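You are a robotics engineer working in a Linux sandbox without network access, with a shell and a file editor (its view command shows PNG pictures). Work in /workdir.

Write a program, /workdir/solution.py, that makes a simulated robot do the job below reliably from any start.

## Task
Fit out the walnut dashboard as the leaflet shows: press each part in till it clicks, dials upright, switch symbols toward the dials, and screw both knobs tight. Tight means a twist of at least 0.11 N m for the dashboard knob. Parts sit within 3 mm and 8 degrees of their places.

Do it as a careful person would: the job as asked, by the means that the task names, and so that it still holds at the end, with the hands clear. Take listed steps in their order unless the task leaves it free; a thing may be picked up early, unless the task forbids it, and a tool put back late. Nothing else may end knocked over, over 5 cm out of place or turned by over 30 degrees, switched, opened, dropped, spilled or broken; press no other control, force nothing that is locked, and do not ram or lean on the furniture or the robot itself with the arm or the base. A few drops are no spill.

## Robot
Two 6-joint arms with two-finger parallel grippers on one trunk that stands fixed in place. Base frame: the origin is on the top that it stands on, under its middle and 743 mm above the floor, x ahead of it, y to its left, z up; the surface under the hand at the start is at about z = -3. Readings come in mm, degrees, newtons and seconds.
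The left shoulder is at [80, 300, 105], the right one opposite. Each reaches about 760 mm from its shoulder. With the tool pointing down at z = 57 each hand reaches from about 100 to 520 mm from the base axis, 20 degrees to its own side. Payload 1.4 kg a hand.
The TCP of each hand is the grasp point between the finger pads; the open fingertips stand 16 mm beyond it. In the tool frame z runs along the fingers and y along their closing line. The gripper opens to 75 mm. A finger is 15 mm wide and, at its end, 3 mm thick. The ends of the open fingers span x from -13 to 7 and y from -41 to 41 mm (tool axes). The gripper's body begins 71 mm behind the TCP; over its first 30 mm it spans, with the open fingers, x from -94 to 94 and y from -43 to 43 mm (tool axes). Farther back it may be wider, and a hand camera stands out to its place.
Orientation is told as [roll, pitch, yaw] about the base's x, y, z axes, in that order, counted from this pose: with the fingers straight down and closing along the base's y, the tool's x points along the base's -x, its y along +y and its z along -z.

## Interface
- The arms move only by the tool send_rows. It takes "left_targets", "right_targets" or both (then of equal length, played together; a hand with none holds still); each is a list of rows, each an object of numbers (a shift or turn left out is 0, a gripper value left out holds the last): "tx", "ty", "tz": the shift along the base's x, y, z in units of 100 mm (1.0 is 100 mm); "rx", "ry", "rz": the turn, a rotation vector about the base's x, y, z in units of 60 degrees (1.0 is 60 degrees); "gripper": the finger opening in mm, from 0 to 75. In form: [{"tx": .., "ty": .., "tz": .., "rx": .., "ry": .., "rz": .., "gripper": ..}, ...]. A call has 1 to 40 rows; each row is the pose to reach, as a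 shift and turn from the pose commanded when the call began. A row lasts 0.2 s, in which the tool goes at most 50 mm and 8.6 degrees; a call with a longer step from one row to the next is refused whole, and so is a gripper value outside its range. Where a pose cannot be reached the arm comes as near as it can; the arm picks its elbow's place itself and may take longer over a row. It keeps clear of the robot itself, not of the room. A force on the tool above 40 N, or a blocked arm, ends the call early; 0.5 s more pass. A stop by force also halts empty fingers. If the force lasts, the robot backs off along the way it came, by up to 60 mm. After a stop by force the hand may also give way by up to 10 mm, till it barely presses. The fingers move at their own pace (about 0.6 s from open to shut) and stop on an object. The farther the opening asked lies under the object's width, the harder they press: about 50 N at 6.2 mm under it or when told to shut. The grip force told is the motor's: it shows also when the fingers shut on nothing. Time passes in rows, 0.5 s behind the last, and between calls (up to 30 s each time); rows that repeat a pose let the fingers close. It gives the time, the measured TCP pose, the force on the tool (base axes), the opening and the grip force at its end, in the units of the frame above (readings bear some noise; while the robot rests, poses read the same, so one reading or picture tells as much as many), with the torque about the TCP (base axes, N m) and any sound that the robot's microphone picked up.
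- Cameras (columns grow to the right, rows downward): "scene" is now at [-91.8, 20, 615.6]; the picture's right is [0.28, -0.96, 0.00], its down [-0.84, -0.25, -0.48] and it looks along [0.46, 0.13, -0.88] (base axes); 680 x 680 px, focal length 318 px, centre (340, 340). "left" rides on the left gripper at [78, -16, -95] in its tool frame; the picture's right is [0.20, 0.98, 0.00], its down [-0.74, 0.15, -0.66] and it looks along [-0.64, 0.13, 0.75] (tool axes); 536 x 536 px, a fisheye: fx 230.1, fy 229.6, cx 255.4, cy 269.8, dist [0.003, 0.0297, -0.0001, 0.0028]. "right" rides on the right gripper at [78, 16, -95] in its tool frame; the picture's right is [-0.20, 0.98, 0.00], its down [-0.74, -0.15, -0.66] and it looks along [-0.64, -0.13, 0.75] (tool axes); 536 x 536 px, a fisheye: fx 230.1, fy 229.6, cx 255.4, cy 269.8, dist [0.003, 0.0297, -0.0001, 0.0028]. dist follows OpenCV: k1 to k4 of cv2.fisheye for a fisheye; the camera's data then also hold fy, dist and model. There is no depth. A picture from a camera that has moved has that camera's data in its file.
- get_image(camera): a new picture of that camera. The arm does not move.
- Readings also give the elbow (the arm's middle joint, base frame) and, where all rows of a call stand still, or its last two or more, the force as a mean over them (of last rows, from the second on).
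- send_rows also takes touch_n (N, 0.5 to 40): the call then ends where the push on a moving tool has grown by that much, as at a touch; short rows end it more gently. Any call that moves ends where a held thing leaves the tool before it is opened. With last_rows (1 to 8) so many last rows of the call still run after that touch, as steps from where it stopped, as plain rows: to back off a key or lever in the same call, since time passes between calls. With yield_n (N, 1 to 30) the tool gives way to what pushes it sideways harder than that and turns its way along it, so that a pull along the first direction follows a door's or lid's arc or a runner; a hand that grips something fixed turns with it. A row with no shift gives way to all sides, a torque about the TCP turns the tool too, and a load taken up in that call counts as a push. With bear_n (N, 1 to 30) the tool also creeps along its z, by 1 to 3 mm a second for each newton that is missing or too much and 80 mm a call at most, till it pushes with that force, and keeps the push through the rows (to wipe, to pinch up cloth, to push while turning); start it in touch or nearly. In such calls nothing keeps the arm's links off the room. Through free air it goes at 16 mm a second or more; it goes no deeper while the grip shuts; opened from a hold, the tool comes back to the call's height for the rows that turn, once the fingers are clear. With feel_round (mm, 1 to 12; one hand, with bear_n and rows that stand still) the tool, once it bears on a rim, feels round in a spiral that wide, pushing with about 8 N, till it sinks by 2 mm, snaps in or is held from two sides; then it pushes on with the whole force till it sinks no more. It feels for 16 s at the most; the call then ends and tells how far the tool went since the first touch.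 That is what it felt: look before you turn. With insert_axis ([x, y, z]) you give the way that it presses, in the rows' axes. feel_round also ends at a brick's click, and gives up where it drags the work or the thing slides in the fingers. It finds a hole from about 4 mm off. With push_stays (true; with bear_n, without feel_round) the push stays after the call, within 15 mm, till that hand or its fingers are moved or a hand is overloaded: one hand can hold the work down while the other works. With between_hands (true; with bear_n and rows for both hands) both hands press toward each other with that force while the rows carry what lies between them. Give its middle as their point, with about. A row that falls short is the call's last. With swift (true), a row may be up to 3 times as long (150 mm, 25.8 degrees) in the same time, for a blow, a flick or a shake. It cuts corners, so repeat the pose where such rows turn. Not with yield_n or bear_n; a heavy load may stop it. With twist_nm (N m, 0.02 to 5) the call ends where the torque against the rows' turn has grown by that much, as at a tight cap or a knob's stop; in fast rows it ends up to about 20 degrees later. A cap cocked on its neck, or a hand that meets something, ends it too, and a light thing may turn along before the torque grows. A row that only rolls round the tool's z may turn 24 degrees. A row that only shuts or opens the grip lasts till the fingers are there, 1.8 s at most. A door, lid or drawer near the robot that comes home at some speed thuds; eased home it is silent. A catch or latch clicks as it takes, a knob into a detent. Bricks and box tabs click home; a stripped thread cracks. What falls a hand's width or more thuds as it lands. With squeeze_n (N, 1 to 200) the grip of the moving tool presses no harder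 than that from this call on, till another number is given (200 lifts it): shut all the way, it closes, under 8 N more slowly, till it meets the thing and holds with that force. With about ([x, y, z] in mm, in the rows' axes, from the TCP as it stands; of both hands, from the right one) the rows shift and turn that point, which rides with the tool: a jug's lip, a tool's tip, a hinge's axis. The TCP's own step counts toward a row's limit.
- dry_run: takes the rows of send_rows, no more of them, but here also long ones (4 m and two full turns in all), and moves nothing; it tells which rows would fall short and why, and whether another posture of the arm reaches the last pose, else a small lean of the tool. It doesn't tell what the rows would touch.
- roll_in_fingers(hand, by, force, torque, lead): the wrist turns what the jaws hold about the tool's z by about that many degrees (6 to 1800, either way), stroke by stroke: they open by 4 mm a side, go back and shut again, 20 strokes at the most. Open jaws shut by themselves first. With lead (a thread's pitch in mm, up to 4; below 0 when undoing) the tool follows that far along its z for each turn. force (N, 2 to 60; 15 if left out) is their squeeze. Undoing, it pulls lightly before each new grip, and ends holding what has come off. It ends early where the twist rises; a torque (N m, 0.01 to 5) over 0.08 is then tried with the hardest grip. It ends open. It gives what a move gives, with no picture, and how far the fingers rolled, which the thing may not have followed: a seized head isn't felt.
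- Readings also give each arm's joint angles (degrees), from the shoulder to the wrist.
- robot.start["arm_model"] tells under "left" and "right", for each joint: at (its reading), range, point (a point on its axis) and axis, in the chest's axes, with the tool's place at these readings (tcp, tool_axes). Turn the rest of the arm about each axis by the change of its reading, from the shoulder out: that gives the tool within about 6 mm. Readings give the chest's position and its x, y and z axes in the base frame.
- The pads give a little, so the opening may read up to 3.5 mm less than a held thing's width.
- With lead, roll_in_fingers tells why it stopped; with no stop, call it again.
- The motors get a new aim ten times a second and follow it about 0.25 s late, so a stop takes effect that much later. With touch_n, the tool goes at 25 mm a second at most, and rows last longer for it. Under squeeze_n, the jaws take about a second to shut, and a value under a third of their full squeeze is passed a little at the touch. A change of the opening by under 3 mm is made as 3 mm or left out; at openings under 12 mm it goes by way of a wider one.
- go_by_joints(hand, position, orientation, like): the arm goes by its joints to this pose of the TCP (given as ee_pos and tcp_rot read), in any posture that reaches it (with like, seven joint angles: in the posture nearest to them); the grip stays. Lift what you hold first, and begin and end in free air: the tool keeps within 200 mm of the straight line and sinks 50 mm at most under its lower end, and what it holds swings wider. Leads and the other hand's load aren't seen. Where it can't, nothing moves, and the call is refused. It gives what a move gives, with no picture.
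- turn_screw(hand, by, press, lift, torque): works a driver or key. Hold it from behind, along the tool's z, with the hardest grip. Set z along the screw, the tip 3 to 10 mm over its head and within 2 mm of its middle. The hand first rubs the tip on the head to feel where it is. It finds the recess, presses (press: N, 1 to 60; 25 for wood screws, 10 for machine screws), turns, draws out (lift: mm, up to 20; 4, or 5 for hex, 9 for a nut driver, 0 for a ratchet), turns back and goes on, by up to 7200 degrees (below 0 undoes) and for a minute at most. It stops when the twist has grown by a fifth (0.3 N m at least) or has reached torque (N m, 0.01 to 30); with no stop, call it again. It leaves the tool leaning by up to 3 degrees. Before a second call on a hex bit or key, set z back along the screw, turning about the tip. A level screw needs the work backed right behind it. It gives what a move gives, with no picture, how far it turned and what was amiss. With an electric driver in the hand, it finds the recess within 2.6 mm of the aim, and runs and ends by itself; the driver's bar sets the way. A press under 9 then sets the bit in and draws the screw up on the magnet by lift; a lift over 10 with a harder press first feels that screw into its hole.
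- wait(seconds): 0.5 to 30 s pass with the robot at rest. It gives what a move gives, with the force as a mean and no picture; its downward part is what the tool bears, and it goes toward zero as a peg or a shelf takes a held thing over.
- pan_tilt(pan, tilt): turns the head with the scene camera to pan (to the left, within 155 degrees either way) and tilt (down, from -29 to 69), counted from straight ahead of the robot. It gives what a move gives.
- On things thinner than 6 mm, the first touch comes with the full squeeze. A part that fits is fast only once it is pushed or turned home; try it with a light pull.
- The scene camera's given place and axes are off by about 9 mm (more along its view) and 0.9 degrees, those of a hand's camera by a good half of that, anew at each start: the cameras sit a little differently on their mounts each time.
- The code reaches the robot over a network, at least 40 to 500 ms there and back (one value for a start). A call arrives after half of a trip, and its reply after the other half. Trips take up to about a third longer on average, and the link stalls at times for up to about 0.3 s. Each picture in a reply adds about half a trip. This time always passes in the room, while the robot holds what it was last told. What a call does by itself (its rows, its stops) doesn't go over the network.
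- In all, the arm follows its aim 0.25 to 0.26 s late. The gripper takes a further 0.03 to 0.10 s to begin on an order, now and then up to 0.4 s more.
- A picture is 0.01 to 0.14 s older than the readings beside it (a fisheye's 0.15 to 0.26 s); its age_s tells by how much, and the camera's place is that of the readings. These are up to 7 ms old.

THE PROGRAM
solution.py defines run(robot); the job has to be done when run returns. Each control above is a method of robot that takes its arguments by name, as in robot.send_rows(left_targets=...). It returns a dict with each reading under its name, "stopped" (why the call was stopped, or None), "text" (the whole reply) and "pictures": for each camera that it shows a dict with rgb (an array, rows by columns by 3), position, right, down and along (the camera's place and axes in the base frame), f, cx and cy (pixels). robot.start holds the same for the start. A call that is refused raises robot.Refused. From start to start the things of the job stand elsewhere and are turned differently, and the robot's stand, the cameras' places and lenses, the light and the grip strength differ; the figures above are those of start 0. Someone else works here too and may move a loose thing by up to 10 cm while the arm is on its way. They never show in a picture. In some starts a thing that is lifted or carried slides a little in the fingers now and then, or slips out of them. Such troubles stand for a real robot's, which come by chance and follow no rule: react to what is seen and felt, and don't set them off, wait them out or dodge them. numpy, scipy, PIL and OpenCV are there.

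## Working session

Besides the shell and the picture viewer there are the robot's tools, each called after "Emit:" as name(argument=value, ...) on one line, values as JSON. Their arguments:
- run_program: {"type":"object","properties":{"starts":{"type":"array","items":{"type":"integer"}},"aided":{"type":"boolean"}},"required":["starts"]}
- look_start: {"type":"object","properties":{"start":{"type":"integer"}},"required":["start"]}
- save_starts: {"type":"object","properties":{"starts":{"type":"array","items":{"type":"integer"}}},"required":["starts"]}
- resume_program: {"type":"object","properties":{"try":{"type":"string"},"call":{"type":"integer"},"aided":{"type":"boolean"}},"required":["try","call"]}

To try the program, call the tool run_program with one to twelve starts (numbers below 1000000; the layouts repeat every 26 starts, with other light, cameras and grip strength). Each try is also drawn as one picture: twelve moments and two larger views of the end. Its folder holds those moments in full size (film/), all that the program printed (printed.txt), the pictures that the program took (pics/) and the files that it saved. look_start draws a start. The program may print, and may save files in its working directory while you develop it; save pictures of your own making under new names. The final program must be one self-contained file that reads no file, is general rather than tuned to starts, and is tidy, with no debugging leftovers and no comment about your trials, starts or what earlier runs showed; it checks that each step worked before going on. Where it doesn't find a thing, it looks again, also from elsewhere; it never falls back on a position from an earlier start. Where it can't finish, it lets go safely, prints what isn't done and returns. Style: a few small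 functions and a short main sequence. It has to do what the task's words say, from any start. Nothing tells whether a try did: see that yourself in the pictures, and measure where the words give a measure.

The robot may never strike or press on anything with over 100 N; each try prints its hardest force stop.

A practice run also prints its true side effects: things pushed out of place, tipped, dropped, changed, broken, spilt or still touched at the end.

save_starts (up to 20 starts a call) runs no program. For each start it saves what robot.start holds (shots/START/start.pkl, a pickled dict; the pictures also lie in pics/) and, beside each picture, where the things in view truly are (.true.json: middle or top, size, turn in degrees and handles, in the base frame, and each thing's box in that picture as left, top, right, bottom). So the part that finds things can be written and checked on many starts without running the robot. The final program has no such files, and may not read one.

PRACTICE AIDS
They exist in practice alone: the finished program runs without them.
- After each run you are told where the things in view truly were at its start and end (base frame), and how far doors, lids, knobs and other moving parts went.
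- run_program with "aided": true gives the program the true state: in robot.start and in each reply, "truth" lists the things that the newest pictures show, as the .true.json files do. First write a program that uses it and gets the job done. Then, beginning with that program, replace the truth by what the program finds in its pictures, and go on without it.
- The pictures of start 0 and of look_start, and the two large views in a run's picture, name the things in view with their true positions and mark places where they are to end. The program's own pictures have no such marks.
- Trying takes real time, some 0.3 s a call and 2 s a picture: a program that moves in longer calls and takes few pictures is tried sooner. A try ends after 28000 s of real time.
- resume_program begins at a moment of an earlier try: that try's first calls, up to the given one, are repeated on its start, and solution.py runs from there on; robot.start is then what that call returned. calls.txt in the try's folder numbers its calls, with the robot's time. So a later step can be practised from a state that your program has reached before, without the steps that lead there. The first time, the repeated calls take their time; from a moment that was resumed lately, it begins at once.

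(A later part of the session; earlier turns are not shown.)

```bash
cd /workdir/dev; cat src/30_arm.py src/40_view.py
```

```text
# ---------------------------------------------------------------- an arm

# The spread of what calibration finds: joint zeros, camera shift and turn, base shift and lean.
ERROR_SPREAD = np.r_[DEG * np.array([1, 0.7, 0.7, 2, 2, 2]), [6] * 3, [0.5 * DEG] * 3, [8, 8, 4], [1.2 * DEG] * 2]
SAG = DEG * np.array([0, 1.7, 0.3, 2.1, 2.6, 0]) / 1000  # per mm of the hand's lever
WRIST_PLAY, BASE_PLAY = DEG * np.array([0, 0, 0, 0.1, 0.14, 0]), 0.11 * DEG


class Setback(Exception):
    """A step did not work; the part has to be looked for and tried again."""


class Arm:
    def __init__(self, robot, name):
        self.robot, self.name = robot, name
        model, picture = robot.start["arm_model"][name], robot.start["pictures"][name]
        self.base = shift(*model["point"][0][:2], round(robot.start["chest position"][2]) + model["point"][1][2])
        self.side = np.sign(self.base[1, 3])
        self.errors = np.zeros(len(ERROR_SPREAD))
        self.held, self.hold = None, None
        self.clicks, self.q = 0, None
        self.note(robot.start)
        self.aim, self.aim_known = self.read_pose, False
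        self.lens = Lens(picture)
        self.mount = inv(self.read_pose) @ camera_pose(picture)
        self.rest = DEG * np.array([25 * self.side, -35, 110, 60, 0, 0])

    def note(self, reply):
        self.reply = reply
        roll, pitch, yaw = DEG * np.array(reply[self.name + "_tcp_rot"])
        self.read_pose = shift(*reply[self.name + "_ee_pos"]) @ turn(Z, yaw) @ turn(Y, pitch) @ turn(X, roll) @ DOWN
        self.width = reply[self.name + "_width"]
        self.force = np.array(reply[self.name + "_wrist_force"])
        self.follow(self.read_pose)

    def follow(self, read_pose):
        """Take the joint angles from a reading; the first link trails its motor by the gear's play."""
        q = solve(self.base, read_pose)
        if self.q is not None:
            q[0] = np.clip(self.q[0], q[0] - BASE_PLAY, q[0] + BASE_PLAY)
        if np.isfinite(q).all():
            self.q = q

    # The calibrated model.

    def sag(self, q):
        links = chain(self.base, q)
        weight = carry(links[5], [5, 0, 70])
        lever = np.stack([np.cross(weight - link[..., :3, 3], link[..., :3, axis])[..., 2]
                          for link, axis in zip(links, (Z, Y, Y, Y, X, Z))], -1)
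        return SAG * lever + WRIST_PLAY * np.tanh(lever / 8)

    def true_base(self):
        return self.base @ nudge(np.r_[self.errors[12:], 0])

    def true_mount(self):
        return shift(*self.errors[6:9]) @ self.mount @ nudge(np.r_[0, 0, 0, self.errors[9:12]])

    def links(self, q):
        return chain(self.true_base(), q + self.errors[:6] + self.sag(q))

    def tool(self):
        return self.links(self.q)[-1]

    def aimed(self):
        return self.links(solve(self.base, self.aim))[-1]

    def joints(self, pose, spare=2 * DEG):
        """The angles to command for a true tool pose; NaN where the arm cannot take it."""
        q = solve(np.eye(4), inv(self.true_base()) @ pose) - self.errors[:6]
        q = q - self.sag(q)
        fits = ((q > LOW + spare) & (q < HIGH - spare)).all(-1) & (q[..., 2] > ELBOW_BEND + 10 * DEG + spare)
        return np.where(fits[..., None], q, np.nan)

    def balls(self, q, width, laden=True):
        """Centres and radii of balls that fill the hand, its load and the arm from the elbow on."""
        links = self.links(q)
        sets = [(links[6], hand_balls(width, self.side)),
                (links[3], np.array([(-70, 0, WRIST, 42), (0, 0, 0, 45), (-45, 0, 25, 35)])),
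                (links[2], np.array([(-25, 0, z, 48) for z in (0, 65, 130, 190)]))]
        if laden and self.held:
            sets.append((links[6] @ self.hold, self.held.shape.balls))
        return np.concatenate([carry(link, b[:, :3]) for link, b in sets], -2), np.concatenate([b[:, 3] for _, b in sets])

    def boxes(self, q=None):
        """Boxes round the shoulder, the upper arm, the forearm and the hand."""
        links = self.links(self.q if q is None else q)
        return [Box(self.true_base() @ shift(z=-30), (62, 62, 75), 55),
                Box(links[1] @ shift(z=UPPER_ARM / 2), (40, 45, UPPER_ARM / 2 + 30), 30),
                Box(links[2] @ shift(-25, 0, FOREARM / 2), (50, 50, FOREARM / 2 + 45), 30),
                Box(links[6] @ shift(0, 0, -110), (115, 60, 126), 30)]

    def self_gap(self, q):
        """The hand's gap to the arm's upper link, or the wrist's to the zone over the shoulder where it loses its way."""
        links, hand = chain(self.base, q), hand_balls(OPEN, self.side)
        upper = Box(shift(z=UPPER_ARM / 2), (40, 45, UPPER_ARM / 2 + 30), 30)
        gap = (upper.distance(carry(inv(links[1]) @ links[6], hand[:, :3])) - hand[:, 3]).min(-1)
        return np.minimum(gap, (inv(links[0]) @ links[4])[..., 0, 3] - 70)

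    # Moves.

    def call(self, control, **arguments):
        """Run one of the robot's controls. False if the hand is not aimed where rows told it to go."""
        try:
            reply = getattr(self.robot, control)(**arguments)
        except self.robot.Refused as refusal:
            raise Setback(f"{control} was refused: {refusal}") from refusal
        self.note(reply)
        self.clicks += "snap" in reply["text"] or "click" in reply["text"]
        if control != "send_rows" or reply["stopped"] or "out of reach" in reply["text"]:
            self.aim, self.aim_known = self.read_pose, False
            return False
        return True

    def send(self, poses, gripper=None, **options):
        """Command poses as rows, and a moment to come to rest. False if the call ended early."""
        poses = [*poses, poses[-1], poses[-1]]
        for first in range(0, len(poses), 40):
            batch = np.array(poses[first:first + 40])
            steps = np.c_[(batch - self.aim)[:, :3, 3] / 100, rotvec(batch, self.aim) / (60 * DEG)]
            rows = [dict(zip(("tx", "ty", "tz", "rx", "ry", "rz"), step)) for step in steps.tolist()]
            if gripper is not None:
                rows[0]["gripper"] = float(np.clip(gripper, 0, OPEN))
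            arrived = self.call("send_rows", **{self.name + "_targets": rows}, **options)
            if arrived:
                self.aim = batch[-1]
            if self.held and self.width < 6:
                raise Setback("it slipped out of the fingers")
            if not arrived:
                return False
        return True

    def resync(self):
        """In free air, make the commanded pose known again."""
        aim = self.read_pose
        self.call("go_by_joints", hand=self.name, position=self.reply[self.name + "_ee_pos"],
                  orientation=self.reply[self.name + "_tcp_rot"])
        self.aim, self.aim_known = aim, True

    def sweep(self, stations, gripper=None, pace=1.0):
        """Go through joint stations, easing in and out."""
        if not self.aim_known:
            self.resync()
        stations = np.vstack([solve(self.base, self.aim), *stations])
        q = np.concatenate([np.linspace(a, b, 200) for a, b in zip(stations, stations[1:])])
        poses = chain(self.base, q)[-1]
        effort = np.r_[0, np.cumsum(np.maximum(norm(np.diff(poses[:, :3, 3], axis=0), axis=1) / 42,
                                               norm(rotvec(poses[1:], poses[:-1]), axis=1) / (7.2 * DEG)))] / pace
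        count = int(effort[-1]) + 3
        speed = np.minimum(np.minimum(np.arange(count) + 1, count - np.arange(count)), 3)
        marks = np.cumsum(speed) / speed.sum() * effort[-1]
        rows = chain(self.base, np.stack([np.interp(marks, effort, column) for column in q.T], -1))[-1]
        if not self.send(rows, gripper):
            raise Setback("the arm was stopped on its way")

    def line(self, pose, step=12.0, gripper=None, **options):
        """Aim the true tool straight to a pose, as far as the arm can follow."""
        start = self.aimed()
        move, spin = (pose - start)[:3, 3], start[:3, :3].T @ rotvec(pose, start)
        count = int(max(norm(move) / step, norm(spin) / (5 * DEG))) + 1
        q = self.joints(np.array([shift(*move * t) @ start @ nudge(np.r_[0, 0, 0, spin * t])
                                  for t in np.arange(1, count + 1) / count]), 0)
        return self.send([*chain(self.base, q[np.isfinite(q[:, 0])])[-1]] or [self.aim], gripper, **options)

    def glide(self, x=0.0, y=0.0, z=0.0, **options):
        return self.line(shift(x, y, z) @ self.aimed(), **options)

    def approach(self, pose, point, within, tries=6):
        """Go to a near pose and work off the joints' friction till a point of the tool is there, within (aside, high)."""
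        self.line(pose @ inv(self.tool()) @ self.aimed(), 8)
        for attempt in range(tries + 1):
            tool = self.tool()
            miss, twist = carry(pose, point) - carry(tool, point), rotvec(pose, tool)
            off = np.array([norm(miss[:2]), abs(miss[2])]) > within
            if attempt == tries or norm(miss) > 20 or not (off.any() or norm(twist) > 1 * DEG):
                return miss
            pivot = shift(*carry(self.aimed(), point))
            self.line(pivot @ nudge(np.r_[miss * [0.8, 0.8, 0.55], 0.7 * twist]) @ inv(pivot) @ self.aimed())

    def lower(self, pose, point, lag):
        """Let the tool down to a pose, or till it lags that far behind its aim. Gives the height that is left."""
        slack = (carry(self.tool(), point) - carry(self.aimed(), point))[2]
        for _ in range(30):
            miss = carry(pose, point) - carry(self.tool(), point)
            behind = (carry(self.tool(), point) - carry(self.aimed(), point))[2] - slack
            if miss[2] > -1 or behind > lag or not self.glide(*miss[:2] / 2, max(miss[2], -3)):
                break
        if behind > lag:
            self.glide(z=behind)
        return -miss[2]

    def grip(self, opening, **options):
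        self.send([self.aim], opening, **options)


# ---------------------------------------------------------------- pictures

def camera_pose(picture):
    pose = shift(*picture["position"])
    pose[:3, :3] = Rotation.from_matrix(np.c_[picture["right"], picture["down"], picture["along"]]).as_matrix()
    return pose


def sample(image, pixels, how=cv2.INTER_LINEAR):
    """The image's values at an array of (column, row) places."""
    flat = np.asarray(pixels, np.float32).reshape(-1, 2)
    table = np.pad(flat, ((0, 1024 - len(flat) % 1024), (0, 0))).reshape(-1, 1024, 2)
    values = cv2.remap(image, table, None, how).reshape((-1,) + image.shape[2:])
    return values[:len(flat)].reshape(np.shape(pixels)[:-1] + image.shape[2:])


def plane(xs, ys):
    return np.stack(np.broadcast_arrays(xs[None], ys[:, None], 0.0), -1)


def peak(values):
    """The place (between samples) and the height of the maximum along the last axis."""
    i = np.argmax(values[..., 1:-1], -1) + 1
    a, b, c = (np.take_along_axis(values, i[..., None] + k, -1)[..., 0] for k in (-1, 0, 1))
    return i + np.clip(0.5 * (a - c) / np.minimum(a - 2 * b + c, -1e-9), -1, 1), b


class Lens:
    def __init__(self, picture):
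        self.focal = np.array([picture["f"], picture["fy"]])
        self.centre = np.array([picture["cx"], picture["cy"]])
        self.bend = np.r_[picture["dist"][::-1], 1]
        self.shape = picture["rgb"].shape[:2]

    def project(self, points):
        off = np.hypot(points[..., 0], points[..., 1]) + 1e-9
        angle = np.arctan2(off, points[..., 2])
        scale = angle * np.polyval(self.bend, angle ** 2) / off
        return points[..., :2] * scale[..., None] * self.focal + self.centre


def open_field(lens, hands):
    """The pixels that grippers leave free; each is given as its pose before the camera and its opening."""
    free = cv2.circle(np.zeros(lens.shape, np.uint8), lens.centre.round().astype(int).tolist(), 268, 1, -1)
    for pose, width in hands:
        for piece in finger_pieces(width):
            cv2.fillConvexPoly(free, cv2.convexHull(lens.project(carry(pose, piece)).round().astype(np.int32)), 0)
    free[int(lens.project(carry(hands[0][0], [(-90, 0, -62), (7, 0, -62)]))[:, 1].min()):] = 0
    return cv2.erode(free, np.ones((7, 7), np.uint8), borderValue=0)


class View:
    """A picture from a hand's camera, with the camera's pose and what stands in its way."""

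    def __init__(self, arm, rgb, screens, hands):
        self.arm, self.rgb, self.screens, self.q = arm, rgb, screens, arm.q
        self.place()
        self.field = open_field(arm.lens, [(inv(self.camera) @ hand.tool(), hand.width) for hand in hands])

    def place(self, correction=np.eye(4)):
        self.tool = correction @ self.arm.links(self.q)[-1]
        self.camera = self.tool @ self.arm.true_mount()

    def colours(self, pixels):
        """In units of the table's grey."""
        return sample(self.rgb, pixels) / self.arm.grey

    def project(self, points):
        return self.arm.lens.project(carry(inv(self.camera), points))

    def shows(self, points, boxes=()):
        seen = sample(self.field, self.project(points), cv2.INTER_NEAREST) > 0
        for box in [*self.screens, *boxes]:
            seen &= ~box.blocks(self.camera[:3, 3], points)
        return seen


# ---------------------------------------------------------------- calibration marks

def find_labels(view, panel, half):
    """Where the view shows grey name plates on the wood, in the panel's frame."""
    redness = view.rgb[..., 0].astype(np.float32) - view.rgb[..., 2]

    def look(image, points):
        return sample(image, view.project(carry(panel, points)), cv2.INTER_CUBIC)

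    area = plane(np.arange(-half[0], half[0]), np.arange(-half[1], half[1]))
    plate = np.pad(np.zeros((7, 29), np.float32), ((3, 3), (6, 6)), constant_values=1)
    likeness = cv2.matchTemplate(look(redness, area), plate, cv2.TM_CCOEFF_NORMED)
    found = []
    for row, column in np.argwhere((likeness > 0.65) & (likeness == ndimage.maximum_filter(likeness, (11, 31)))):
        centre = area[row + 6, column + 20]
        patch = look(redness, centre + plane(np.arange(-80, 81) / 4, np.arange(-30, 31) / 4))
        ends = []
        for profile in (patch[22:39].mean(0), patch[:, 36:125].mean(1)):
            slope, middle = ndimage.gaussian_filter1d(profile, 3, order=1), len(profile) // 2
            ends.append([peak(-slope[middle::-1]), peak(slope[middle:])])
        reach, contrast = np.moveaxis(ends, -1, 0)
        rim = centre + grid([-17.5, 0, 17.5], [-5.5, 5.5], [0])
        if ((abs(reach.sum(1) / 4 / LABEL_SIZE - 1) < [0.2, 0.35]).all() and contrast.min() > 0.6
                and look(view.rgb, rim).max() < 240 and look(redness, rim).min() > 12):
            found.append(centre + np.r_[(reach[:, 1] - reach[:, 0]) / 8, 0])
    return np.reshape(found, (-1, 3))


def name_labels(points):
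    """For found plates, the index of each in LABELS (or -1), from their pattern alone."""
    seen, known = points @ [1, 1j, 0], LABELS @ [1, 1j, 0]
    i, j, k, m = np.indices((len(seen), len(seen), len(known), len(known))).reshape(4, -1)
    scale = (known[k] - known[m]) / (seen[i] - seen[j] + 1e-9)
    keep = (abs(scale - 1) < 0.3) & (k < m)
    if keep.any():
        misses = abs((scale[keep, None] * (seen - seen[i[keep], None]) + known[k[keep], None])[..., None] - known)
        best = misses[np.maximum(0, 1 - (misses.min(2) / 8) ** 2).sum(1).argmax()]
        if (best.min(1) < 8).sum() >= 8:
            return np.where(best.min(1) < 8, best.argmin(1), -1)
    return np.full(len(seen), -1)
```

```bash
cd /workdir/dev; cat src/50_finding.py src/60_cell.py
```

```text
# ---------------------------------------------------------------- finding parts

PITCH = 1.5  # of the grid on which places are tried
RESTING = np.array([3, 3, 0, 0, 0, 0.2])  # the spread of a pose on a level top


def evidence(rgb, colour):
    """From -1 to 1, how much each pixel (1 = the table's grey) looks like each finish."""
    hue, saturation, value = cv2.split(cv2.cvtColor(rgb, cv2.COLOR_RGB2HSV))
    vivid = np.clip((saturation * value / (value + 0.15) - 0.22) / 0.1, -1, 1)
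    black = np.minimum((0.66 - value) / 0.22, -vivid)
    cream = np.minimum((value + 2.5 * (rgb[..., 1] - rgb[..., 2]) - 1.15) / 0.2, (0.4 - saturation) / 0.1)
    paint = cream
    if colour in HUES:
        middle, spread = HUES[colour]
        paint = np.minimum(vivid, (spread - abs((hue - middle + 180) % 360 - 180)) / 3)
    glint = cv2.morphologyEx(value, cv2.MORPH_GRADIENT, np.ones((3, 3))) / 0.15 - 0.5
    return np.clip([black, paint, cream, np.minimum(np.minimum(glint, 0.5 - vivid), 0.7 - black)], -1, 1)


def edge_field(rgb):
    """The strength of edges (0 to 1) times the cosine and sine of twice their direction."""
    rgb = cv2.GaussianBlur(np.log(rgb + 0.25), (0, 0), 0.7)
    rows, columns = np.gradient(rgb, axis=(0, 1))
    field = ((rows - 1j * columns) ** 2).mean(-1)
    field /= abs(field) + 0.05 ** 2
    return [field.real, field.imag]


def match(view, part, poses, reach, boxes):
    """How well the view agrees with each pose, shifted over a grid: the score and its greatest possible value."""
    shape, eye = part.shape, view.camera[:3, 3]
    centre = carry(poses[0], shape.middle)
    size = int(1.5 * norm(shape.half) / PITCH) + 4
    steps = PITCH * np.arange(-size - reach, size + reach + 1)
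    area = centre + plane(steps, steps)
    rgb, seen = view.colours(view.project(area)), view.shows(area, boxes)
    rgb /= np.clip(np.percentile(np.r_[rgb[seen, 1], 1], 65), 0.65, 1.3)
    layers = (np.array([*evidence(rgb, part.colour), *edge_field(rgb), seen]) * seen).astype(np.float32)
    windows = np.lib.stride_tricks.sliding_window_view(layers, (2 * reach + 1,) * 2, (1, 2))

    def cast(points):
        return ((eye + (points - eye) * (centre[2] - eye[2]) / (points[:, 2:] - eye[2]) - centre) / PITCH + size)[:, :2]

    results = []
    for pose in poses:
        edges, facets, areas = shape.aspect(carry(inv(pose), eye))
        places = cast(carry(pose, shape.edges[edges]))
        spans = (cast(carry(pose, shape.edges[edges] + shape.spans[edges])) - places) @ [1, 1j]
        spans = PITCH * spans ** 2 / (abs(spans) + 1e-9)
        places = np.vstack([cast(carry(pose, shape.facets[facets])), places, places])
        columns, rows = np.clip(places.round().astype(int), 0, 2 * size).T
        kinds = np.r_[shape.finishes[facets], np.repeat([4, 5], len(edges))]
        weights = np.float32([np.r_[areas / 6, spans.real, spans.imag], np.r_[areas / 6, abs(spans), 0 * abs(spans)]])
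        results.append([np.tensordot(w, windows[k, rows, columns], 1) for w, k in zip(weights, (kinds, 6))])
        results[-1][1] += 0.1 * weights[1].sum()
    return np.moveaxis(results, 1, 0)


def edge_misses(view, shape, poses, reach, boxes):
    """Across the first pose's outline: how far the picture's edges and the other poses' outlines lie from it."""
    edges = shape.aspect(carry(inv(poses[0]), view.camera[:3, 3]))[0]
    edges = edges[view.shows(carry(poses[0], shape.edges[edges]), boxes)]
    pixels = view.project(carry(poses, shape.edges[edges]))
    spans = view.project(carry(poses[0], shape.edges[edges] + shape.spans[edges])) - pixels[0]
    lengths = norm(spans, axis=1) + 1e-9
    normals = spans[:, ::-1] * [1, -1] / lengths[:, None]
    steps = np.arange(-reach - 1, reach + 1.1, 0.5)
    places = pixels[0, :, None] + steps[:, None] * normals[:, None]
    lines = np.mean([view.colours(places + spans[:, None] * side) for side in (-0.33, 0, 0.33)], 0)
    slopes = norm(lines[:, 3:] - lines[:, :-3], axis=-1)
    middles = (steps[3:] + steps[:-3]) / 2
    where, height = peak(slopes * np.exp(-0.7 * (middles / reach) ** 2))
    weights = lengths * np.clip(height / 0.15 - 0.15, 0, 1)
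    return ((pixels[1:] - pixels[0]) * normals).sum(-1).T, middles[0] + where / 2, weights


def refine(views, shape, pose, spread, axes=np.eye(4), boxes=(), reaches=(5, 4, 3, 2, 2)):
    """Draw a pose onto the pictures' edges, within a spread (3 shifts, 3 turns) along the given axes.

    Gives the pose and the share of its outline that lies on edges.
    """
    frame = shift(*carry(pose, shape.middle) - axes[:3, 3]) @ axes
    values, share = np.zeros(6), 0.0

    def moved(amounts):
        return frame @ nudge(amounts * spread) @ inv(frame) @ pose

    for reach in reaches:
        poses = np.array([moved(values + step) for step in np.r_[np.zeros((1, 6)), 0.01 * np.eye(6)]])
        slopes, misses, weights = map(np.concatenate, zip(*[edge_misses(v, shape, poses, reach, boxes) for v in views]))
        slopes, step = slopes / 0.01, np.zeros(6)
        for scale in (reach, reach / 2, reach / 3, reach / 3):
            trusted = slopes.T * weights / 8 / (1 + ((misses - slopes @ step) / scale) ** 2)
            step = np.linalg.solve(trusted @ slopes + np.eye(6), trusted @ misses - values)
        values += step
        share = ((weights > 0) & (abs(misses - slopes @ step) < 0.9)).sum() / max(len(misses), 20)
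    return moved(values), share


def search(views, part, place, rests, reach, boxes=()):
    """The likeliest poses of the part at rest near a place on a level top, each with its agreement (0 to 1)."""
    poses = []
    for rest in rests:
        period = 360 if abs(rest[2, 2]) < 0.9 else 180 if part.shape.oblong else 1
        poses += list(shift(*place) @ turn(Z, np.arange(0, period, 12) * DEG) @ rest)
    reach = int(reach / PITCH)
    score, most = sum(match(view, part, poses, reach, boxes) for view in views)
    score /= most
    tops = np.argwhere(score == ndimage.maximum_filter(score, 3))
    tops = tops[np.argsort(-score[tuple(tops.T)])[:4]]
    return [(score[i, y, x], shift(PITCH * (x - reach), PITCH * (y - reach)) @ poses[i]) for i, y, x in tops]


def locate(views, part, place, rests, reach, boxes=()):
    """The agreement (0 to 1) and exact pose of the part near a place."""
    fits = []
    for score, rough in search(views, part, place, rests, reach, boxes):
        for slide in (0, -2, 2) if abs(rough[2, 2]) < 0.9 else [0]:
            pose, share = refine(views, part.shape, shift(*slide * rough[:2, 2]) @ rough, RESTING, boxes=boxes)
            fits.append((0.7 * score + 0.3 * share, pose))
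    return max(fits, key=lambda fit: fit[0])


def standing_out(views, area, boxes):
    """The places of an area of the table that are not bare in the views."""
    total, count = 0, 0.3
    for view in views:
        rgb = view.rgb / view.arm.grey
        value = rgb.mean(-1)
        odd = np.clip(np.maximum(np.maximum(np.ptp(rgb, axis=-1) / 0.2 - 0.6, (0.6 - value) / 0.15),
                                 cv2.morphologyEx(value, cv2.MORPH_GRADIENT, np.ones((3, 3))) / 0.2 - 0.6), 0, 1)
        weight = view.shows(area, boxes) * (400 / norm(area - view.camera[:3, 3], axis=-1)) ** 4
        total, count = total + weight * sample(odd, view.project(area)), count + weight
    odd = cv2.GaussianBlur((total / count) ** 2, (0, 0), 2.2)
    return area[(odd > 0.12) & (odd == ndimage.maximum_filter(odd, 7))]


def spot_parts(cell, views, area, rests):
    """Set the poses of the missing parts that the views show on an area of the table."""
    missing = [part for part in cell.parts if part.pose is None]
    known, fixed = cell.part_boxes(), cell.fixtures()
    finds = []
    for place in standing_out(views, area + [0, 0, 10], known):
        near = sorted((view for view in views if view.shows(place)), key=lambda view: norm(view.camera[:3, 3] - place))
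        if not near or any(box.distance(place) < 4 for box in known + fixed):
            continue
        patch = near[0].colours(near[0].project(place + plane(*[np.arange(-30, 30, PITCH)] * 2)))
        for part in {part.name: part for part in missing}.values():
            if part.colour not in HUES or (evidence(patch, part.colour)[PAINT] > 0).sum() > 10:
                reach = 12 + 0.6 * part.shape.half[1]
                score, pose = locate(near[:3], part, place - [0, 0, 10], part.shape.rests[rests], reach)
                finds.append((score - 0.08 * sum(norm(decoy - place) < 40 for decoy in part.decoys), pose, part.name))
    for score, pose, name in sorted(finds, key=lambda find: -find[0]):
        part = next((part for part in missing if part.name == name and part.pose is None), None)
        boxes = cell.part_boxes() + fixed
        if part and score > 0.35 and all(box.distance(carry(pose, part.shape.middle)) > 5 for box in boxes):
            part.pose = pose
    return finds


def facing(views, part):
    """A standing dial's or switch's pose with its y toward the top of its face, and how clearly that shows."""
    shape = part.shape
    if shape is DIAL:
        angles = np.arange(0, 360, 2) * DEG
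        ring = carry(part.pose @ turn(Z, angles), [(0, radius, shape.top) for radius in (15.7, 16.7, 17.7)])
        view = max(views, key=lambda view: view.shows(ring).mean() - norm(view.camera[:3, 3] - part.centre()) / 1e4)
        chroma = np.ptp(view.colours(view.project(ring)), axis=-1).mean(1)
        arc = np.clip(3 * chroma / np.percentile(chroma, 60) - 1, 0, 1) @ np.exp(1j * angles) / len(angles)
        return part.pose @ turn(Z, np.angle(arc)), 4 * abs(arc) * view.shows(ring).all()
    face = carry(part.pose, plane(np.arange(-6, 6.1, 0.5), np.arange(-11, 11.1, 0.5)) + [0, 0, shape.top])
    lean = 0
    for view in views:
        rgb = view.colours(view.project(face))
        mark = norm(rgb - np.median(rgb, (0, 1)), axis=-1) / norm(np.median(rgb, (0, 1)))
        lean += view.shows(face).all() * (mark[-18:].mean() - mark[:18].mean())
    return part.pose @ turn(Z, np.pi * (lean < 0)), 10 * abs(lean)


# ---------------------------------------------------------------- the workplace

class Cell:
    """The two arms and what is known of the things around them."""

    def __init__(self, robot):
        self.robot = robot
        self.arms = [Arm(robot, "left"), Arm(robot, "right")]
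        self.random = np.random.default_rng(0)
        self.panel = shift(320, 0, PANEL_HEIGHT - 4) @ turn(Z, -90 * DEG)  # where the search for it begins
        self.leaflet = None
        self.sightings = {arm: [] for arm in self.arms}
        self.parts = []

    @property
    def table(self):
        return self.panel[2, 3] - PANEL_HEIGHT

    def bench(self, step):
        """A grid over the table round the dashboard."""
        return carry(self.panel @ shift(z=-PANEL_HEIGHT), plane(*(np.arange(-half, half + 1, step) for half in BENCH_HALF)))

    def screens(self):
        """The big things, which hide what is behind them; wide bounds till they are found."""
        if self.leaflet is None:
            return [Box(shift(320, 0, 40), (140, 480, 55)), Box(shift(700, 0, 140), (190, 480, 140))]
        sheet = self.leaflet @ turn(X, -LEAFLET_LEAN) @ shift(0, 4, LEAFLET_LENGTH / 2)
        return [Box(self.panel @ shift(z=-PANEL_HEIGHT / 2), (*PANEL_HALF, PANEL_HEIGHT / 2 - 0.5)),
                Box(self.panel @ shift(z=6 - PANEL_HEIGHT), (PANEL_HALF[0] + 12, PANEL_HALF[1] + 3, 6)),
                Box(sheet, (LEAFLET_HALF, 4, LEAFLET_LENGTH / 2))]

    def fixtures(self):
        """What stands on the table for good: the dashboard, the leaflet, the shoulders and the head's post."""
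        boxes = self.screens() + [arm.boxes()[0] for arm in self.arms]
        boxes += [Box(shift(z=self.table + 20), (60, 60, 20), 60), Box(turn(Y, -12 * DEG) @ shift(z=300), (40, 40, 300), 30)]
        if self.leaflet is not None:
            boxes += [Box(self.leaflet @ shift(0, 92, 6), (LEAFLET_HALF + 4, 100, 6)),
                      Box(self.leaflet @ shift(0, 130, 50), (LEAFLET_HALF, 65, 50))]
            boxes += [Box(self.panel @ shift(*stud, 0), (9, 9, STUD_HEIGHT), 9) for stud in STUDS]
        return boxes

    def placed(self):
        return [part for part in self.parts if part.pose is not None and all(part is not arm.held for arm in self.arms)]

    def other(self, arm):
        return self.arms[arm is self.arms[0]]

    def part_boxes(self, without=None):
        return [part.box() for part in self.placed() if part is not without]

    def obstacles(self, arm, without=None, now=False):
        """All that the arm has to keep clear of, but the table; now, or once an idle other arm is at rest."""
        other, boxes = self.other(arm), self.fixtures() + self.part_boxes(without)
        boxes += [Box(shift(*each.true_base()[:2, 3], self.table), (45, 112, 3)) for each in self.arms]
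        return boxes + other.boxes(other.q if now or other.held else other.rest)[1:]

    def gap(self, arm, q, boxes, width, strict=False):
        """The arm's least distance from anything. strict: the bare arm's, less a margin that shrinks to the fingertips."""
        centres, radii = arm.balls(q, width, not strict)
        radii = radii + strict * np.clip(radii / 3, 1.5, 4)
        above = (centres[..., 2] - radii).min(-1) - self.table - (0 if self.placed() else 45)
        return np.minimum(np.minimum(clearance(centres, radii, boxes), above), arm.self_gap(q))

    def route(self, arm, goal, width):
        """Joint stations of a short clear way to the goal, or None."""
        boxes = self.obstacles(arm, now=True)
        ends = np.array([arm.q, goal])
        end_gaps, end_places = self.gap(arm, ends, boxes, width), arm.balls(ends, width)[0]

        def clear(a, b):
            q = np.linspace(a, b, int(abs(b - a).max() / (2 * DEG)) + 3)
            away = norm(arm.balls(q, width)[0][:, None] - end_places, axis=-1).max(-1)
            return (self.gap(arm, q, boxes, width) > np.minimum(20, (end_gaps - 2 + away / 10).min(1))).all()

        if clear(*ends):
            return [goal]
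        trees = [[[end]] for end in ends]
        lowest = np.maximum(LOW + 4 * DEG, [-9, -9, ELBOW_BEND + 14 * DEG, -9, -9, -9])
        for step in range(2000):
            own, opposite = trees[step % 2], trees[1 - step % 2]
            path = own[int(len(own) * self.random.uniform() ** 2)]
            stray = self.random.normal([0, -0.4, -0.3, 0.3, 0, 0], 0.5) * self.random.uniform(0, min(0.1 + step / 100, 0.8))
            via = np.clip(path[-1] + stray + self.random.uniform(0, 0.4) ** 2 * (opposite[0][0] - path[-1]), lowest, HIGH - 4 * DEG)
            if clear(path[-1], via):
                own.append([*path, via])
                nearest = min(opposite, key=lambda path: norm(path[-1] - via))
                if clear(via, nearest[-1]):
                    way = own[-1] + nearest[::-1]
                    return way[-2::-1] if step % 2 else way[1:]
        return None

    def travel(self, arm, goal, gripper=None):
        """Take the arm to joint angles by a clear way, an idle other arm out of it."""
        other = self.other(arm)
        if goal is not arm.rest and not other.held and abs(other.q - other.rest).max() > 5 * DEG:
            self.travel(other, other.rest)
        stations = np.isfinite(goal).all() and self.route(arm, goal, max(arm.width, gripper or 0))
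        if not stations:
            raise Setback("no clear way")
        arm.sweep(stations, gripper)

    def snap(self, arm):
        picture = self.robot.get_image(camera=arm.name)["pictures"][arm.name]
        arm.follow(camera_pose(picture) @ inv(arm.mount))
        other = self.other(arm)
        links = arm.boxes()[:2] + other.boxes()[:3 if other.held else 4]
        return View(arm, picture["rgb"], links + (self.screens() if self.leaflet is not None else []),
                    [arm, other] if other.held else [arm])

    def viewpoints(self, arm, target, distances, least_pitch=110 * DEG, count=6000):
        """Clear postures that show the target, with the camera's offset from it in each."""
        q = self.random.uniform(LOW, HIGH, (count, 6))
        q[:, 0] = np.arctan2(*(target - arm.base[:3, 3])[1::-1]) + self.random.uniform(-0.6, 0.6, count)
        q[:, 1:4] = self.random.uniform(least_pitch, 215 * DEG, (count, 1)) / 3
        cameras = chain(arm.base, q)[-1] @ arm.true_mount()
        sight = self.random.uniform([-0.4, -0.65, 1], [0.4, -0.25, 1], (count, 3))
        sight *= (self.random.uniform(*distances, count) / norm(sight, axis=1))[:, None]
        offsets = -np.einsum("nij,nj->ni", cameras[:, :3, :3], sight)
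        cameras[:, :3, 3] = target + offsets
        q = arm.joints(cameras @ inv(arm.true_mount()), 4 * DEG)
        keep = np.isfinite(q[:, 0]) & (offsets[:, 2] > 0.4 * norm(offsets, axis=1))
        for box in self.screens() if self.leaflet is not None else []:
            keep &= ~box.blocks(target + [0, 0, 2], target + offsets)
        keep[keep] = self.gap(arm, q[keep], self.obstacles(arm), OPEN) > 20
        return q[keep], offsets[keep]

    def look_from(self, arm, postures, costs):
        """A picture from the cheapest of the postures that can be got to."""
        for i in np.argsort(costs)[:3]:
            try:
                self.travel(arm, postures[i], OPEN)
            except Setback:
                continue
            return self.snap(arm)
        return None

    def look_at(self, target, distances, earlier):
        """A picture of a place from above, unlike the earlier views, by the arm that gets the better one."""
        options = []
        for arm in self.arms:
            q, offsets = self.viewpoints(arm, target, distances)
            if len(q):
                far = norm(offsets, axis=1)
                costs = far / distances[0] - 3 * offsets[:, 2] / far + 0.15 * abs(q - arm.q).max(1)
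                costs += sum(2 * np.exp(-norm(target + offsets - view.camera[:3, 3], axis=1) / 70) for view in earlier)
                options.append((arm, q, costs + norm(target - arm.base[:3, 3]) / 500))
        return self.look_from(*min(options, key=lambda option: option[2].min())) if options else None


# ---------------------------------------------------------------- calibration

def named_labels(cell, view, known):
    """The name plates in a view and their pixels. known: the panel's place is good to some millimetres."""
    points = find_labels(view, cell.panel, (260, 120) if known else (520, 220))
    misses = norm(points[:, None] - LABELS, axis=-1)
    names = np.where(misses.min(1) < 8, misses.argmin(1), -1) if known else name_labels(points)
    return LABELS[names[names >= 0]], view.project(carry(cell.panel, points[names >= 0]))


def sight_labels(cell, view, known):
    plates, pixels = named_labels(cell, view, known)
    if len(plates) >= 3:
        cell.sightings[view.arm].append((view.q + view.arm.sag(view.q), plates, pixels))
    return len(plates) >= 3


def adjust(cell):
    """Fit the panel's pose and both arms' errors to all plates seen so far."""
    def misfit(values):
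        cell.panel = shift(*values[:3]) @ turn(Z, values[3] * DEG)
        misses = [0.5 * values[4:], [(values[2] - PANEL_HEIGHT + 4) / 10]]
        for arm, errors in zip(cell.arms, values[4:].reshape(2, -1)):
            arm.errors = errors * ERROR_SPREAD
            if cell.sightings[arm]:
                q, plates, pixels = zip(*cell.sightings[arm])
                panels = inv(chain(arm.true_base(), q + arm.errors[:6])[-1] @ arm.true_mount()) @ cell.panel
                misses.append(arm.lens.project(np.vstack(list(map(carry, panels, plates)))) - np.vstack(pixels))
        return np.concatenate([np.ravel(miss) for miss in misses])

    start = np.r_[cell.panel[:3, 3], np.arctan2(*cell.panel[1::-1, 0]) / DEG,
                  np.ravel([arm.errors / ERROR_SPREAD for arm in cell.arms])]
    return misfit(optimize.least_squares(misfit, start, loss="soft_l1", max_nfev=60).x)


def calibrate(cell, arm, count=14):
    """Look at the panel from unlike postures and learn the arm's errors from it."""
    views = []
    while len(cell.sightings[arm]) < count:
        if len(views) > 3 * count:
            raise Setback("the dashboard was not found")
        done = len(cell.sightings[arm])
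        nearest = np.clip(carry(inv(cell.panel), arm.base[:3, 3])[0], -70, 70)
        target = carry(cell.panel, [nearest + cell.random.uniform(-60, 60), -25, 0])
        q, offsets = cell.viewpoints(arm, target, (200, 260) if done < 2 else (130, 270))
        steep = offsets[:, 2] / norm(offsets, axis=1)
        novelty = np.min([norm((q - view.q) * [2, 2, 2, 1.5, 1.5, 0.7], axis=1) for view in views] or [0 * steep], 0)
        view = cell.look_from(arm, q, 0.15 * abs(q - arm.q).max(1) - novelty - (30 if done < 2 else 2) * steep)
        views.append(view or cell.snap(arm))
        if view and sight_labels(cell, view, done >= 4):
            adjust(cell)


def survey(cell):
    """Pictures from high up that together show every reachable spot of the table twice."""
    spots = cell.bench(30).reshape(-1, 3) + [0, 0, 10]
    solid = cell.screens() + [arm.boxes()[0] for arm in cell.arms]
    reach = np.min([norm((spots - arm.base[:3, 3])[:, :2], axis=1) for arm in cell.arms], 0)
    spots = spots[(reach < 660) & (np.min([box.distance(spots) for box in solid], 0) > 20)]
    need, views = np.full(len(spots), 2), []
    for arm in cell.arms[::-1]:
        q = cell.random.uniform(LOW + 4 * DEG, HIGH - 4 * DEG, (60000, 6))
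        cameras = arm.links(q)[-1] @ arm.true_mount()
        keep = ((abs(cameras[:, 2, 3] - 360) < 70) & (cameras[:, 2, :3] @ [0, -0.34, 0.94] < -0.87)
                & (q[:, 2] > ELBOW_BEND + 15 * DEG) & (abs(q[:, 0]) < 95 * DEG) & (q[:, 1] > -45 * DEG))
        keep[keep] = cell.gap(arm, q[keep], cell.obstacles(arm), OPEN) > 40
        q, cameras = q[keep][:500], cameras[keep][:500]
        field, covers = open_field(arm.lens, [(inv(arm.true_mount()), OPEN)]), []
        for camera in cameras:
            eye = camera[:3, 3]
            seen = sample(field, arm.lens.project(carry(inv(camera), spots)), cv2.INTER_NEAREST) > 0
            seen &= (norm(spots - eye, axis=1) < 480) & ~np.any([box.blocks(eye, spots) for box in solid], 0)
            covers.append(seen)
        covers, own = np.array(covers), spots[:, 1] * arm.side > -60
        for _ in range(12):
            gain = covers @ (own * np.maximum(need, 0) ** 2)
            view = gain.max() > 24 and cell.look_from(arm, q, -gain / (6 + abs(q - arm.q).max(1)))
            if view:
                views.append(view)
                sight_labels(cell, view, True)
                need = need - covers[norm(q - view.q, axis=1).argmin()]
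                covers[norm(cameras[:, :3, 3] - view.camera[:3, 3], axis=1) < 100] = False
        greys = [sample(view.rgb, view.project(spots[view.shows(spots)])) for view in views if view.arm is arm]
        arm.grey = np.median(np.vstack(greys), 0).astype(np.float32)
    adjust(cell)
    for view in views:
        view.place()
    return views
```

```bash
cd /workdir/dev; cat src/70_planning.py src/80_skills.py src/90_main.py
```

```text
# ---------------------------------------------------------------- choosing grasps

PINCH, FINGERTIP = np.array([1.0, 0.0, 11.5]), np.array([2.0, 0.0, 16.0])  # where parts are held and pressed
GRIP_HEIGHT = {DIAL: 4.5, VENT: 4.5, LAMP: 5.5, SWITCH: 3.5, LIGHTER: 7.0, KNOB: 17.0}
FIT_LEAN = {DIAL: 41, VENT: 41, LAMP: 61, SWITCH: 25, LIGHTER: 25, KNOB: 1}  # degrees, of the hand over a hole
STANDOFF, PLAY = 35.0, 16.0  # how far off the hand stops first; how much wider than the part it opens
HOVER, DIP = 5.0, 10.0  # a part's height over its hole before it goes in; how deep it must go to stay


def grasps_of(shape):
    """The ways to hold a shape: tool poses in its frame, widths, and whether it can be fitted from them."""
    spin, pitch = DEG * grid(range(0, 360, 90 if shape.oblong else 15), range(-180, 180, 4)).T
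    pinch = DOWN @ shift(*-PINCH * [shape is not KNOB, 1, 1])
    by_head = shift(z=GRIP_HEIGHT[shape]) @ turn(Z, spin) @ turn(Y, pitch) @ pinch
    by_stem = shift(z=shape.bottom + 6 - GRIP_HEIGHT[shape]) @ by_head
    by_ends = shift(*shape.middle) @ turn(Z, pitch) @ turn(X, spin) @ pinch
    low, endwise = abs(pitch) > 120 * DEG, abs(np.sin(spin)) > 0.999
    longer = 2 * (shape.oblong or 0) * abs(np.cos(spin))
    widths = np.r_[2 * shape.half[0] + longer[~low], 2 * shape.r[2] + longer[low], [2 * shape.half[2]] * endwise.sum()]
    fitting = np.zeros(len(widths), bool)
    fitting[:(~low).sum()] = abs(pitch[~low]) < FIT_LEAN[shape] * DEG
    return np.concatenate([by_head[~low], by_stem[low], by_ends[endwise]]), widths, fitting


def backed_off(tools):
    """Where the hand stands before it closes in on a part, and after it has let go."""
    way = np.array([0, 0, 0.5]) - 0.5 * tools[..., :3, 2]
    return shift(*np.moveaxis(STANDOFF * way, -1, 0)) @ tools


def entry(shape):
    """How far over its seat a part first meets its hole or stud."""
    return STUD_HEIGHT if shape is KNOB else -shape.bottom


def hand_costs(cell, arm, part, tools, openings, usable=True):
    """How awkward each tool pose is for the arm, with the fingers that far open; infinite where it won't do."""
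    costs = np.full(tools.shape[:-2], np.inf)
    usable = usable & (tools[..., 2, 2] < -0.3) & (abs(tools[..., 2, 1]) < 0.3)
    tools, openings = tools[usable], np.broadcast_to(np.minimum(np.round(openings), OPEN), costs.shape)[usable]
    q, q_off = arm.joints(tools), arm.joints(backed_off(tools))
    gaps, boxes = np.where(np.isfinite(q[:, 0] + q_off[:, 0]), np.inf, 0), cell.obstacles(arm, part)
    for opening, angles in itertools.product(np.unique(openings), (q, q_off)):
        left = (gaps > 0) & (openings == opening)
        gaps[left] = np.minimum(gaps[left], cell.gap(arm, angles[left], boxes, opening, strict=True))
    limit = np.minimum(q - LOW, HIGH - q).min(1) / DEG
    costs[usable] = np.where(gaps > 0, 1 + tools[:, 2, 2] + 3 * abs(tools[:, 2, 1]) + np.exp(-gaps / 3) + 2 / limit
                             + 0.1 * abs(q[:, 5]) + 0.1 * abs(q[:, 2] - 100 * DEG), np.inf)
    return costs


def free_spots(cell, part, count):
    """Random resting poses of the part on bare table."""
    spots = cell.bench(15)[5:-5, 5:-5].reshape(-1, 3)
    room = np.min([box.distance(spots) for box in cell.obstacles(cell.arms[0], part)], 0)
    reach = np.array([norm((spots - arm.base[:3, 3])[:, :2], axis=1) for arm in cell.arms])
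    liking = (room > part.shape.half[1] + 14) * (abs(reach.min(0) - 335) < 165) * (1 + 5 * (reach.max(0) < 560))
    spots = cell.random.choice(spots, count, p=liking / liking.sum())
    rests = [rest for rest in part.shape.rests if rest[2, 2] > -0.5 and (rest[2, 2] > 0.9 or part.pose[2, 2] < 0.9)]
    return shift(*spots.T) @ turn(Z, cell.random.uniform(-np.pi, np.pi, count)) @ cell.random.choice(rests, count)


def plan(cell, part):
    """The part's next move, straight home or by way of the table: arm, grasp, width, goal, whether that is home."""
    grasps, widths, fitting = grasps_of(part.shape)
    keyed = part.shape in (DIAL, SWITCH)
    homes = cell.panel @ shift(*part.place) @ turn(Z, np.arange(0, 1 if keyed else 360, 15) * DEG)

    def costs(poses, usable=True):
        return np.array([hand_costs(cell, arm, part, poses[:, None] @ grasps, widths + PLAY, usable) for arm in cell.arms])

    take = costs(part.pose[None])
    fit = np.maximum(*(costs(shift(z=entry(part.shape) + height) @ homes, fitting) for height in (-DIP, HOVER)))
    goals, onward = homes, fit
    if (take + fit).min() > 4:
        spots = free_spots(cell, part, 150)
        goals, put = np.concatenate([homes, spots]), costs(spots)
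        for _ in range(3):
            remaining = (put + onward.min(1, keepdims=True)).min((0, 2))
            onward = np.concatenate([fit, put + 1.5 + remaining[:, None]], 1)
    total = take + onward
    total[:, :len(homes) * (keyed and part.pose[2, 2] < 0.9)] = np.inf
    if not np.isfinite(total.min()):
        raise Setback("no way to take it" if not np.isfinite(take.min()) else "no way to fit it")
    arm, goal, grasp = np.unravel_index(total.argmin(), total.shape)
    trace("plan", part, cell.arms[arm].name, total.min(), widths[grasp], lean(part.pose @ grasps[grasp]), lean(goals[goal] @ grasps[grasp]), goals[goal])
    return cell.arms[arm], grasps[grasp], widths[grasp], goals[goal], goal < len(homes)


# ---------------------------------------------------------------- taking and putting down

SQUEEZE = 40.0


def search_table(cell):
    """Look over the whole table and set the poses of all loose parts anew."""
    views = survey(cell)
    for part in cell.parts:
        part.pose = part.pose if part.entered else None
    for rests in (slice(1), slice(None)):
        spot_parts(cell, views, cell.bench(4), rests)
    trace("survey", [part.name for part in cell.parts if part.pose is None], keep=views)


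def inspect(cell, part):
    """Look at the part from close by and set its exact pose."""
    views, place = [], np.r_[part.centre()[:2], cell.table]
    for _ in range(4):
        view = cell.look_at(part.centre(), (130, 220), views)
        if view is None:
            continue
        views.append(view)
        score, pose = locate(views[-2:], part, place, part.shape.rests, 20, cell.part_boxes(part))
        trace("inspect", part, score, pose, views=views)
        standing = pose[2, 2] > 0.9
        if score > 0.45 and (standing or len(views) > 1):
            part.pose, clear = pose, 1
            if part.shape in (DIAL, SWITCH) and standing:
                part.pose, clear = facing(views, part)
                trace("facing", part, clear, part.pose)
            if clear > 0.5:
                return
    part.decoys.append(place)
    part.pose = None
    raise Setback("it is not where it was seen")


def pick(cell, arm, part, grasp, width):
    """Close in on the part under the hand's camera, grip it and lift it."""
    opening, views = min(width + PLAY, OPEN), []
    cell.travel(arm, arm.joints(backed_off(part.pose @ grasp)), opening)
    pose = part.pose
    for station in (backed_off, lambda tool: shift(z=7) @ tool):
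        arm.approach(station(pose @ grasp), PINCH, (1.5, 3))
        views.append(cell.snap(arm))
        pose, share = refine(views, part.shape, pose, np.array([3, 3, 1.5, 0, 0, 0.02 * (pose[2, 2] < 0.9)]),
                             boxes=cell.part_boxes(part), reaches=(8, 6, 4, 3, 2, 2))
        trace("before", part, share, pose, views=views, change=pose @ inv(part.pose))
        if share < 0.4:
            arm.line(backed_off(part.pose @ grasp))
            raise Setback("it has moved")
    miss = arm.approach(pose @ grasp, PINCH, (0.8, 1))
    arm.grip(0, squeeze_n=SQUEEZE)
    trace("grip", part, miss, arm.width, width)
    if abs(arm.width + 1 - width) > 3:
        arm.grip(opening)
        arm.line(backed_off(pose @ grasp))
        raise Setback("the fingers missed it")
    slid = carry(inv(arm.tool()) @ pose @ grasp, PINCH) - PINCH
    arm.held, arm.hold = part, shift(slid[0], 0, slid[2]) @ inv(grasp)
    arm.line(backed_off(pose @ grasp))


def let_go(arm):
    arm.held.pose, arm.held = arm.tool() @ arm.hold, None
    arm.grip(arm.width + PLAY)
    arm.line(backed_off(arm.aimed()))


def put_down(cell, arm, goal):
    tool = goal @ inv(arm.hold)
    cell.travel(arm, arm.joints(backed_off(tool), 0))
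    arm.approach(shift(z=8) @ tool, PINCH, (3, 3))
    height = arm.lower(shift(z=-5) @ tool, PINCH, 4)
    trace("put", arm.held, height - 5, (arm.tool() - tool)[:3, 3])
    let_go(arm)


def set_aside(cell, arm):
    """Put what the hand holds on the table, however it lies in the fingers."""
    spots = free_spots(cell, arm.held, 3000)
    costs = hand_costs(cell, arm, arm.held, spots @ inv(arm.hold), arm.width + PLAY)
    if not np.isfinite(costs.min()):
        raise Setback("no place to put it")
    put_down(cell, arm, spots[costs.argmin()])


# ---------------------------------------------------------------- fitting

IN_HAND = np.array([2, 0.7, 2, 0.01, 0.1, 0.01])  # the spread of a held part's pose, in the tool's axes


def register(cell, view):
    """Correct a view's place by the name plates that it shows."""
    plates, pixels = named_labels(cell, view, True)
    spread, frame = np.array([1, 1, 1, 0.2 * DEG, 0.2 * DEG, 0.2 * DEG]), shift(*view.tool[:3, 3])

    def misfit(values):
        view.place(frame @ nudge(values * spread) @ inv(frame))
        return np.r_[np.ravel(view.project(carry(cell.panel, plates)) - pixels) / 0.5, values]

    values = optimize.least_squares(misfit, np.zeros(6), loss="soft_l1").x
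    misfit(values)
    trace("register", view.arm.name, len(plates), values)
    return view


def watch(cell, arm):
    """Bring the other hand's camera to where it sees the held part from the side; gives the arms that see it."""
    helper, tool = cell.other(arm), arm.tool()
    target = carry(tool @ arm.hold, [0, 0, arm.held.shape.bottom + 5])
    q, offsets = cell.viewpoints(helper, target, (140, 300), 60 * DEG, 20000)
    far = norm(offsets, axis=1)
    rays = offsets / far[:, None]
    centres, radii = arm.balls(arm.q, arm.width, laden=False)
    along = np.maximum(rays @ (centres - target).T, 0)
    hidden = (norm(centres - target - along[..., None] * rays[:, None], axis=-1) < radii + 0.1 * along).any(1)
    tight = cell.gap(helper, q, arm.boxes(), OPEN) < 35
    costs = far / 100 + 3 * abs(rays[:, 2] - 0.5) - 2 * abs(rays @ tool[:3, 1]) + 5 * hidden + 9 * tight
    trace("watch", len(q), *([costs.min(), offsets[costs.argmin()], abs(rays @ tool[:3, 1])[costs.argmin()]] if len(q) else []))
    return [arm, helper] if cell.look_from(helper, q, costs) else [arm]


def measure_hold(cell, arm, watchers):
    """Set the held part's pose in the hand. Gives the arm's error at this place, as a correction of tool poses."""
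    views = [register(cell, cell.snap(watcher)) for watcher in watchers]
    tool = views[0].tool
    guesses = tool @ shift(*PINCH) @ turn(Y, DEG * np.array([0, -10, 10])) @ shift(*-PINCH) @ arm.hold
    pose, share = max((refine(views, arm.held.shape, guess, IN_HAND, tool, cell.part_boxes()) for guess in guesses),
                      key=lambda fit: fit[1])
    trace("hold", arm.held, share, pose, views=views, change=inv(tool) @ pose @ inv(arm.hold), keep=guesses[0])
    arm.hold = inv(tool) @ pose
    return arm.tool() @ inv(tool)


def insert(cell, arm, seat):
    """Bring the held part into its hole or onto its stud."""
    shape = arm.held.shape
    mouth, foot = shift(z=entry(shape)) @ seat, [0, 0, shape.bottom]
    cell.travel(arm, arm.joints(shift(z=4 * HOVER) @ mouth @ inv(arm.hold), 0))
    arm.approach(shift(z=2 * HOVER) @ mouth @ inv(arm.hold), carry(arm.hold, foot), (2, 3))
    watchers = watch(cell, arm)
    for attempt in range(10):
        aside = 0.45 * np.sqrt(max(attempt - 1, 0)) * np.array([np.cos(2.4 * attempt), np.sin(2.4 * attempt)])
        for height, within in ((HOVER + 2, 0.8), (HOVER - 1, 0.3)):
            tool = shift(*aside) @ measure_hold(cell, arm, watchers) @ mouth @ inv(arm.hold)
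            miss = arm.approach(shift(z=height) @ tool, carry(arm.hold, foot), (within, 2))
        height = arm.lower(shift(z=-DIP) @ tool, carry(arm.hold, foot), 7)
        trace("peck", arm.held, attempt, miss, height - DIP, carry(inv(tool) @ arm.tool() @ arm.hold, foot) - carry(arm.hold, foot))
        if height < 4 or shape is KNOB:
            pose = inv(measure_hold(cell, arm, watchers) @ mouth) @ arm.tool() @ arm.hold
            trace("dipped", pose[:3, 3])
            if pose[2, 3] < -4 and norm(pose[:2, 3]) < 4 or shape is KNOB:
                return
        arm.line(shift(z=2 * HOVER) @ tool)
    raise Setback("it does not go in")


def sink(cell, arm):
    """Let the held part down its hole as far as the hand has room, and let go."""
    part, tool = arm.held, arm.tool()
    depths = np.arange(0, (inv(cell.panel) @ tool @ arm.hold)[2, 3] - 3)
    room = np.isfinite(hand_costs(cell, arm, part, shift(z=-depths) @ tool, arm.width + PLAY))
    height = arm.lower(shift(z=1 - room.cumprod().sum()) @ tool, PINCH, 7)
    trace("sink", part, len(depths), room.cumprod().sum(), height)
    let_go(arm)
    part.entered = True


def press(cell, part):
    """Push the part home with the shut fingertips, till it clicks."""
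    seat = cell.panel @ shift(*part.place)
    spin, pitch = DEG * grid(range(0, 360, 15), range(-32, 33, 4)).T
    tools = seat @ shift(z=part.shape.top) @ turn(Z, spin) @ turn(Y, pitch) @ DOWN @ shift(*-FINGERTIP)
    costs = np.array([hand_costs(cell, arm, part, tools, 0) for arm in cell.arms])
    costs += norm((carry(tools, -TOOL - [0, 0, WRIST]) - seat[:3, 3])[:, :2], axis=1) / 30
    which, best = np.unravel_index(costs.argmin(), costs.shape)
    arm, tool, proud = cell.arms[which], tools[best], (inv(seat) @ part.pose)[2, 3]
    cell.travel(arm, arm.joints(shift(z=proud + 20) @ tool, 0), 0)
    arm.approach(shift(z=proud + 5) @ tool, FINGERTIP, (1, 3))
    clicks, force = arm.clicks, arm.force[2]
    for _ in range(int(proud + 120) // 7):
        miss = carry(tool, FINGERTIP) - carry(arm.tool(), FINGERTIP)
        if arm.clicks > clicks or arm.force[2] > 34 or norm(miss[:2]) > 8 or not arm.glide(*miss[:2] / 2, -7):
            break
    trace("press", part, arm.name, costs.min(), arm.clicks - clicks, miss, (arm.tool() - arm.aimed())[2, 3], force, arm.force)
    arm.line(shift(z=30) @ tool)
    if arm.clicks == clicks:
        raise Setback("it did not click")
    part.pose, part.done = seat, True


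def screw(cell, arm):
    """Turn the held knob down its stud till it is tight."""
    part, arm.held = arm.held, None
    for _ in range(4):
        arm.call("roll_in_fingers", hand=arm.name, by=720, force=15, torque=0.16, lead=1.5)
        trace("screw", part, (inv(cell.panel) @ arm.tool() @ arm.hold)[:3, 3], arm.q / DEG, arm.width, text=True)
        if arm.reply["stopped"]:
            break
    arm.glide(z=40)
    part.pose, part.entered, part.done = cell.panel @ shift(*part.place), True, True


# ---------------------------------------------------------------- the job

def fit(cell, part):
    """Bring one part home, by way of the table where the hand has to take it anew."""
    while not part.entered:
        if part.pose is None:
            search_table(cell)
        if part.pose is None:
            raise Setback("it was not found")
        inspect(cell, part)
        arm, grasp, width, goal, home = plan(cell, part)
        pick(cell, arm, part, grasp, width)
        if not home:
            put_down(cell, arm, goal)
            continue
        insert(cell, arm, goal)
        (screw if part.shape is KNOB else sink)(cell, arm)
    if not part.done:
        press(cell, part)


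def empty_hands(cell):
    for arm in cell.arms:
        if arm.held and arm.width < 6:
            arm.held.pose, arm.held = None, None
        elif arm.held:
            set_aside(cell, arm)


def prepare(cell):
    """Lift the hands, find the dashboard and learn the arms' errors."""
    for arm in cell.arms:
        arm.resync()
        arm.line(shift(z=135 - arm.tool()[2, 3]) @ arm.tool())
    for arm in cell.arms:
        calibrate(cell, arm)
    cell.leaflet = cell.panel @ shift(0, 203, -PANEL_HEIGHT)
```

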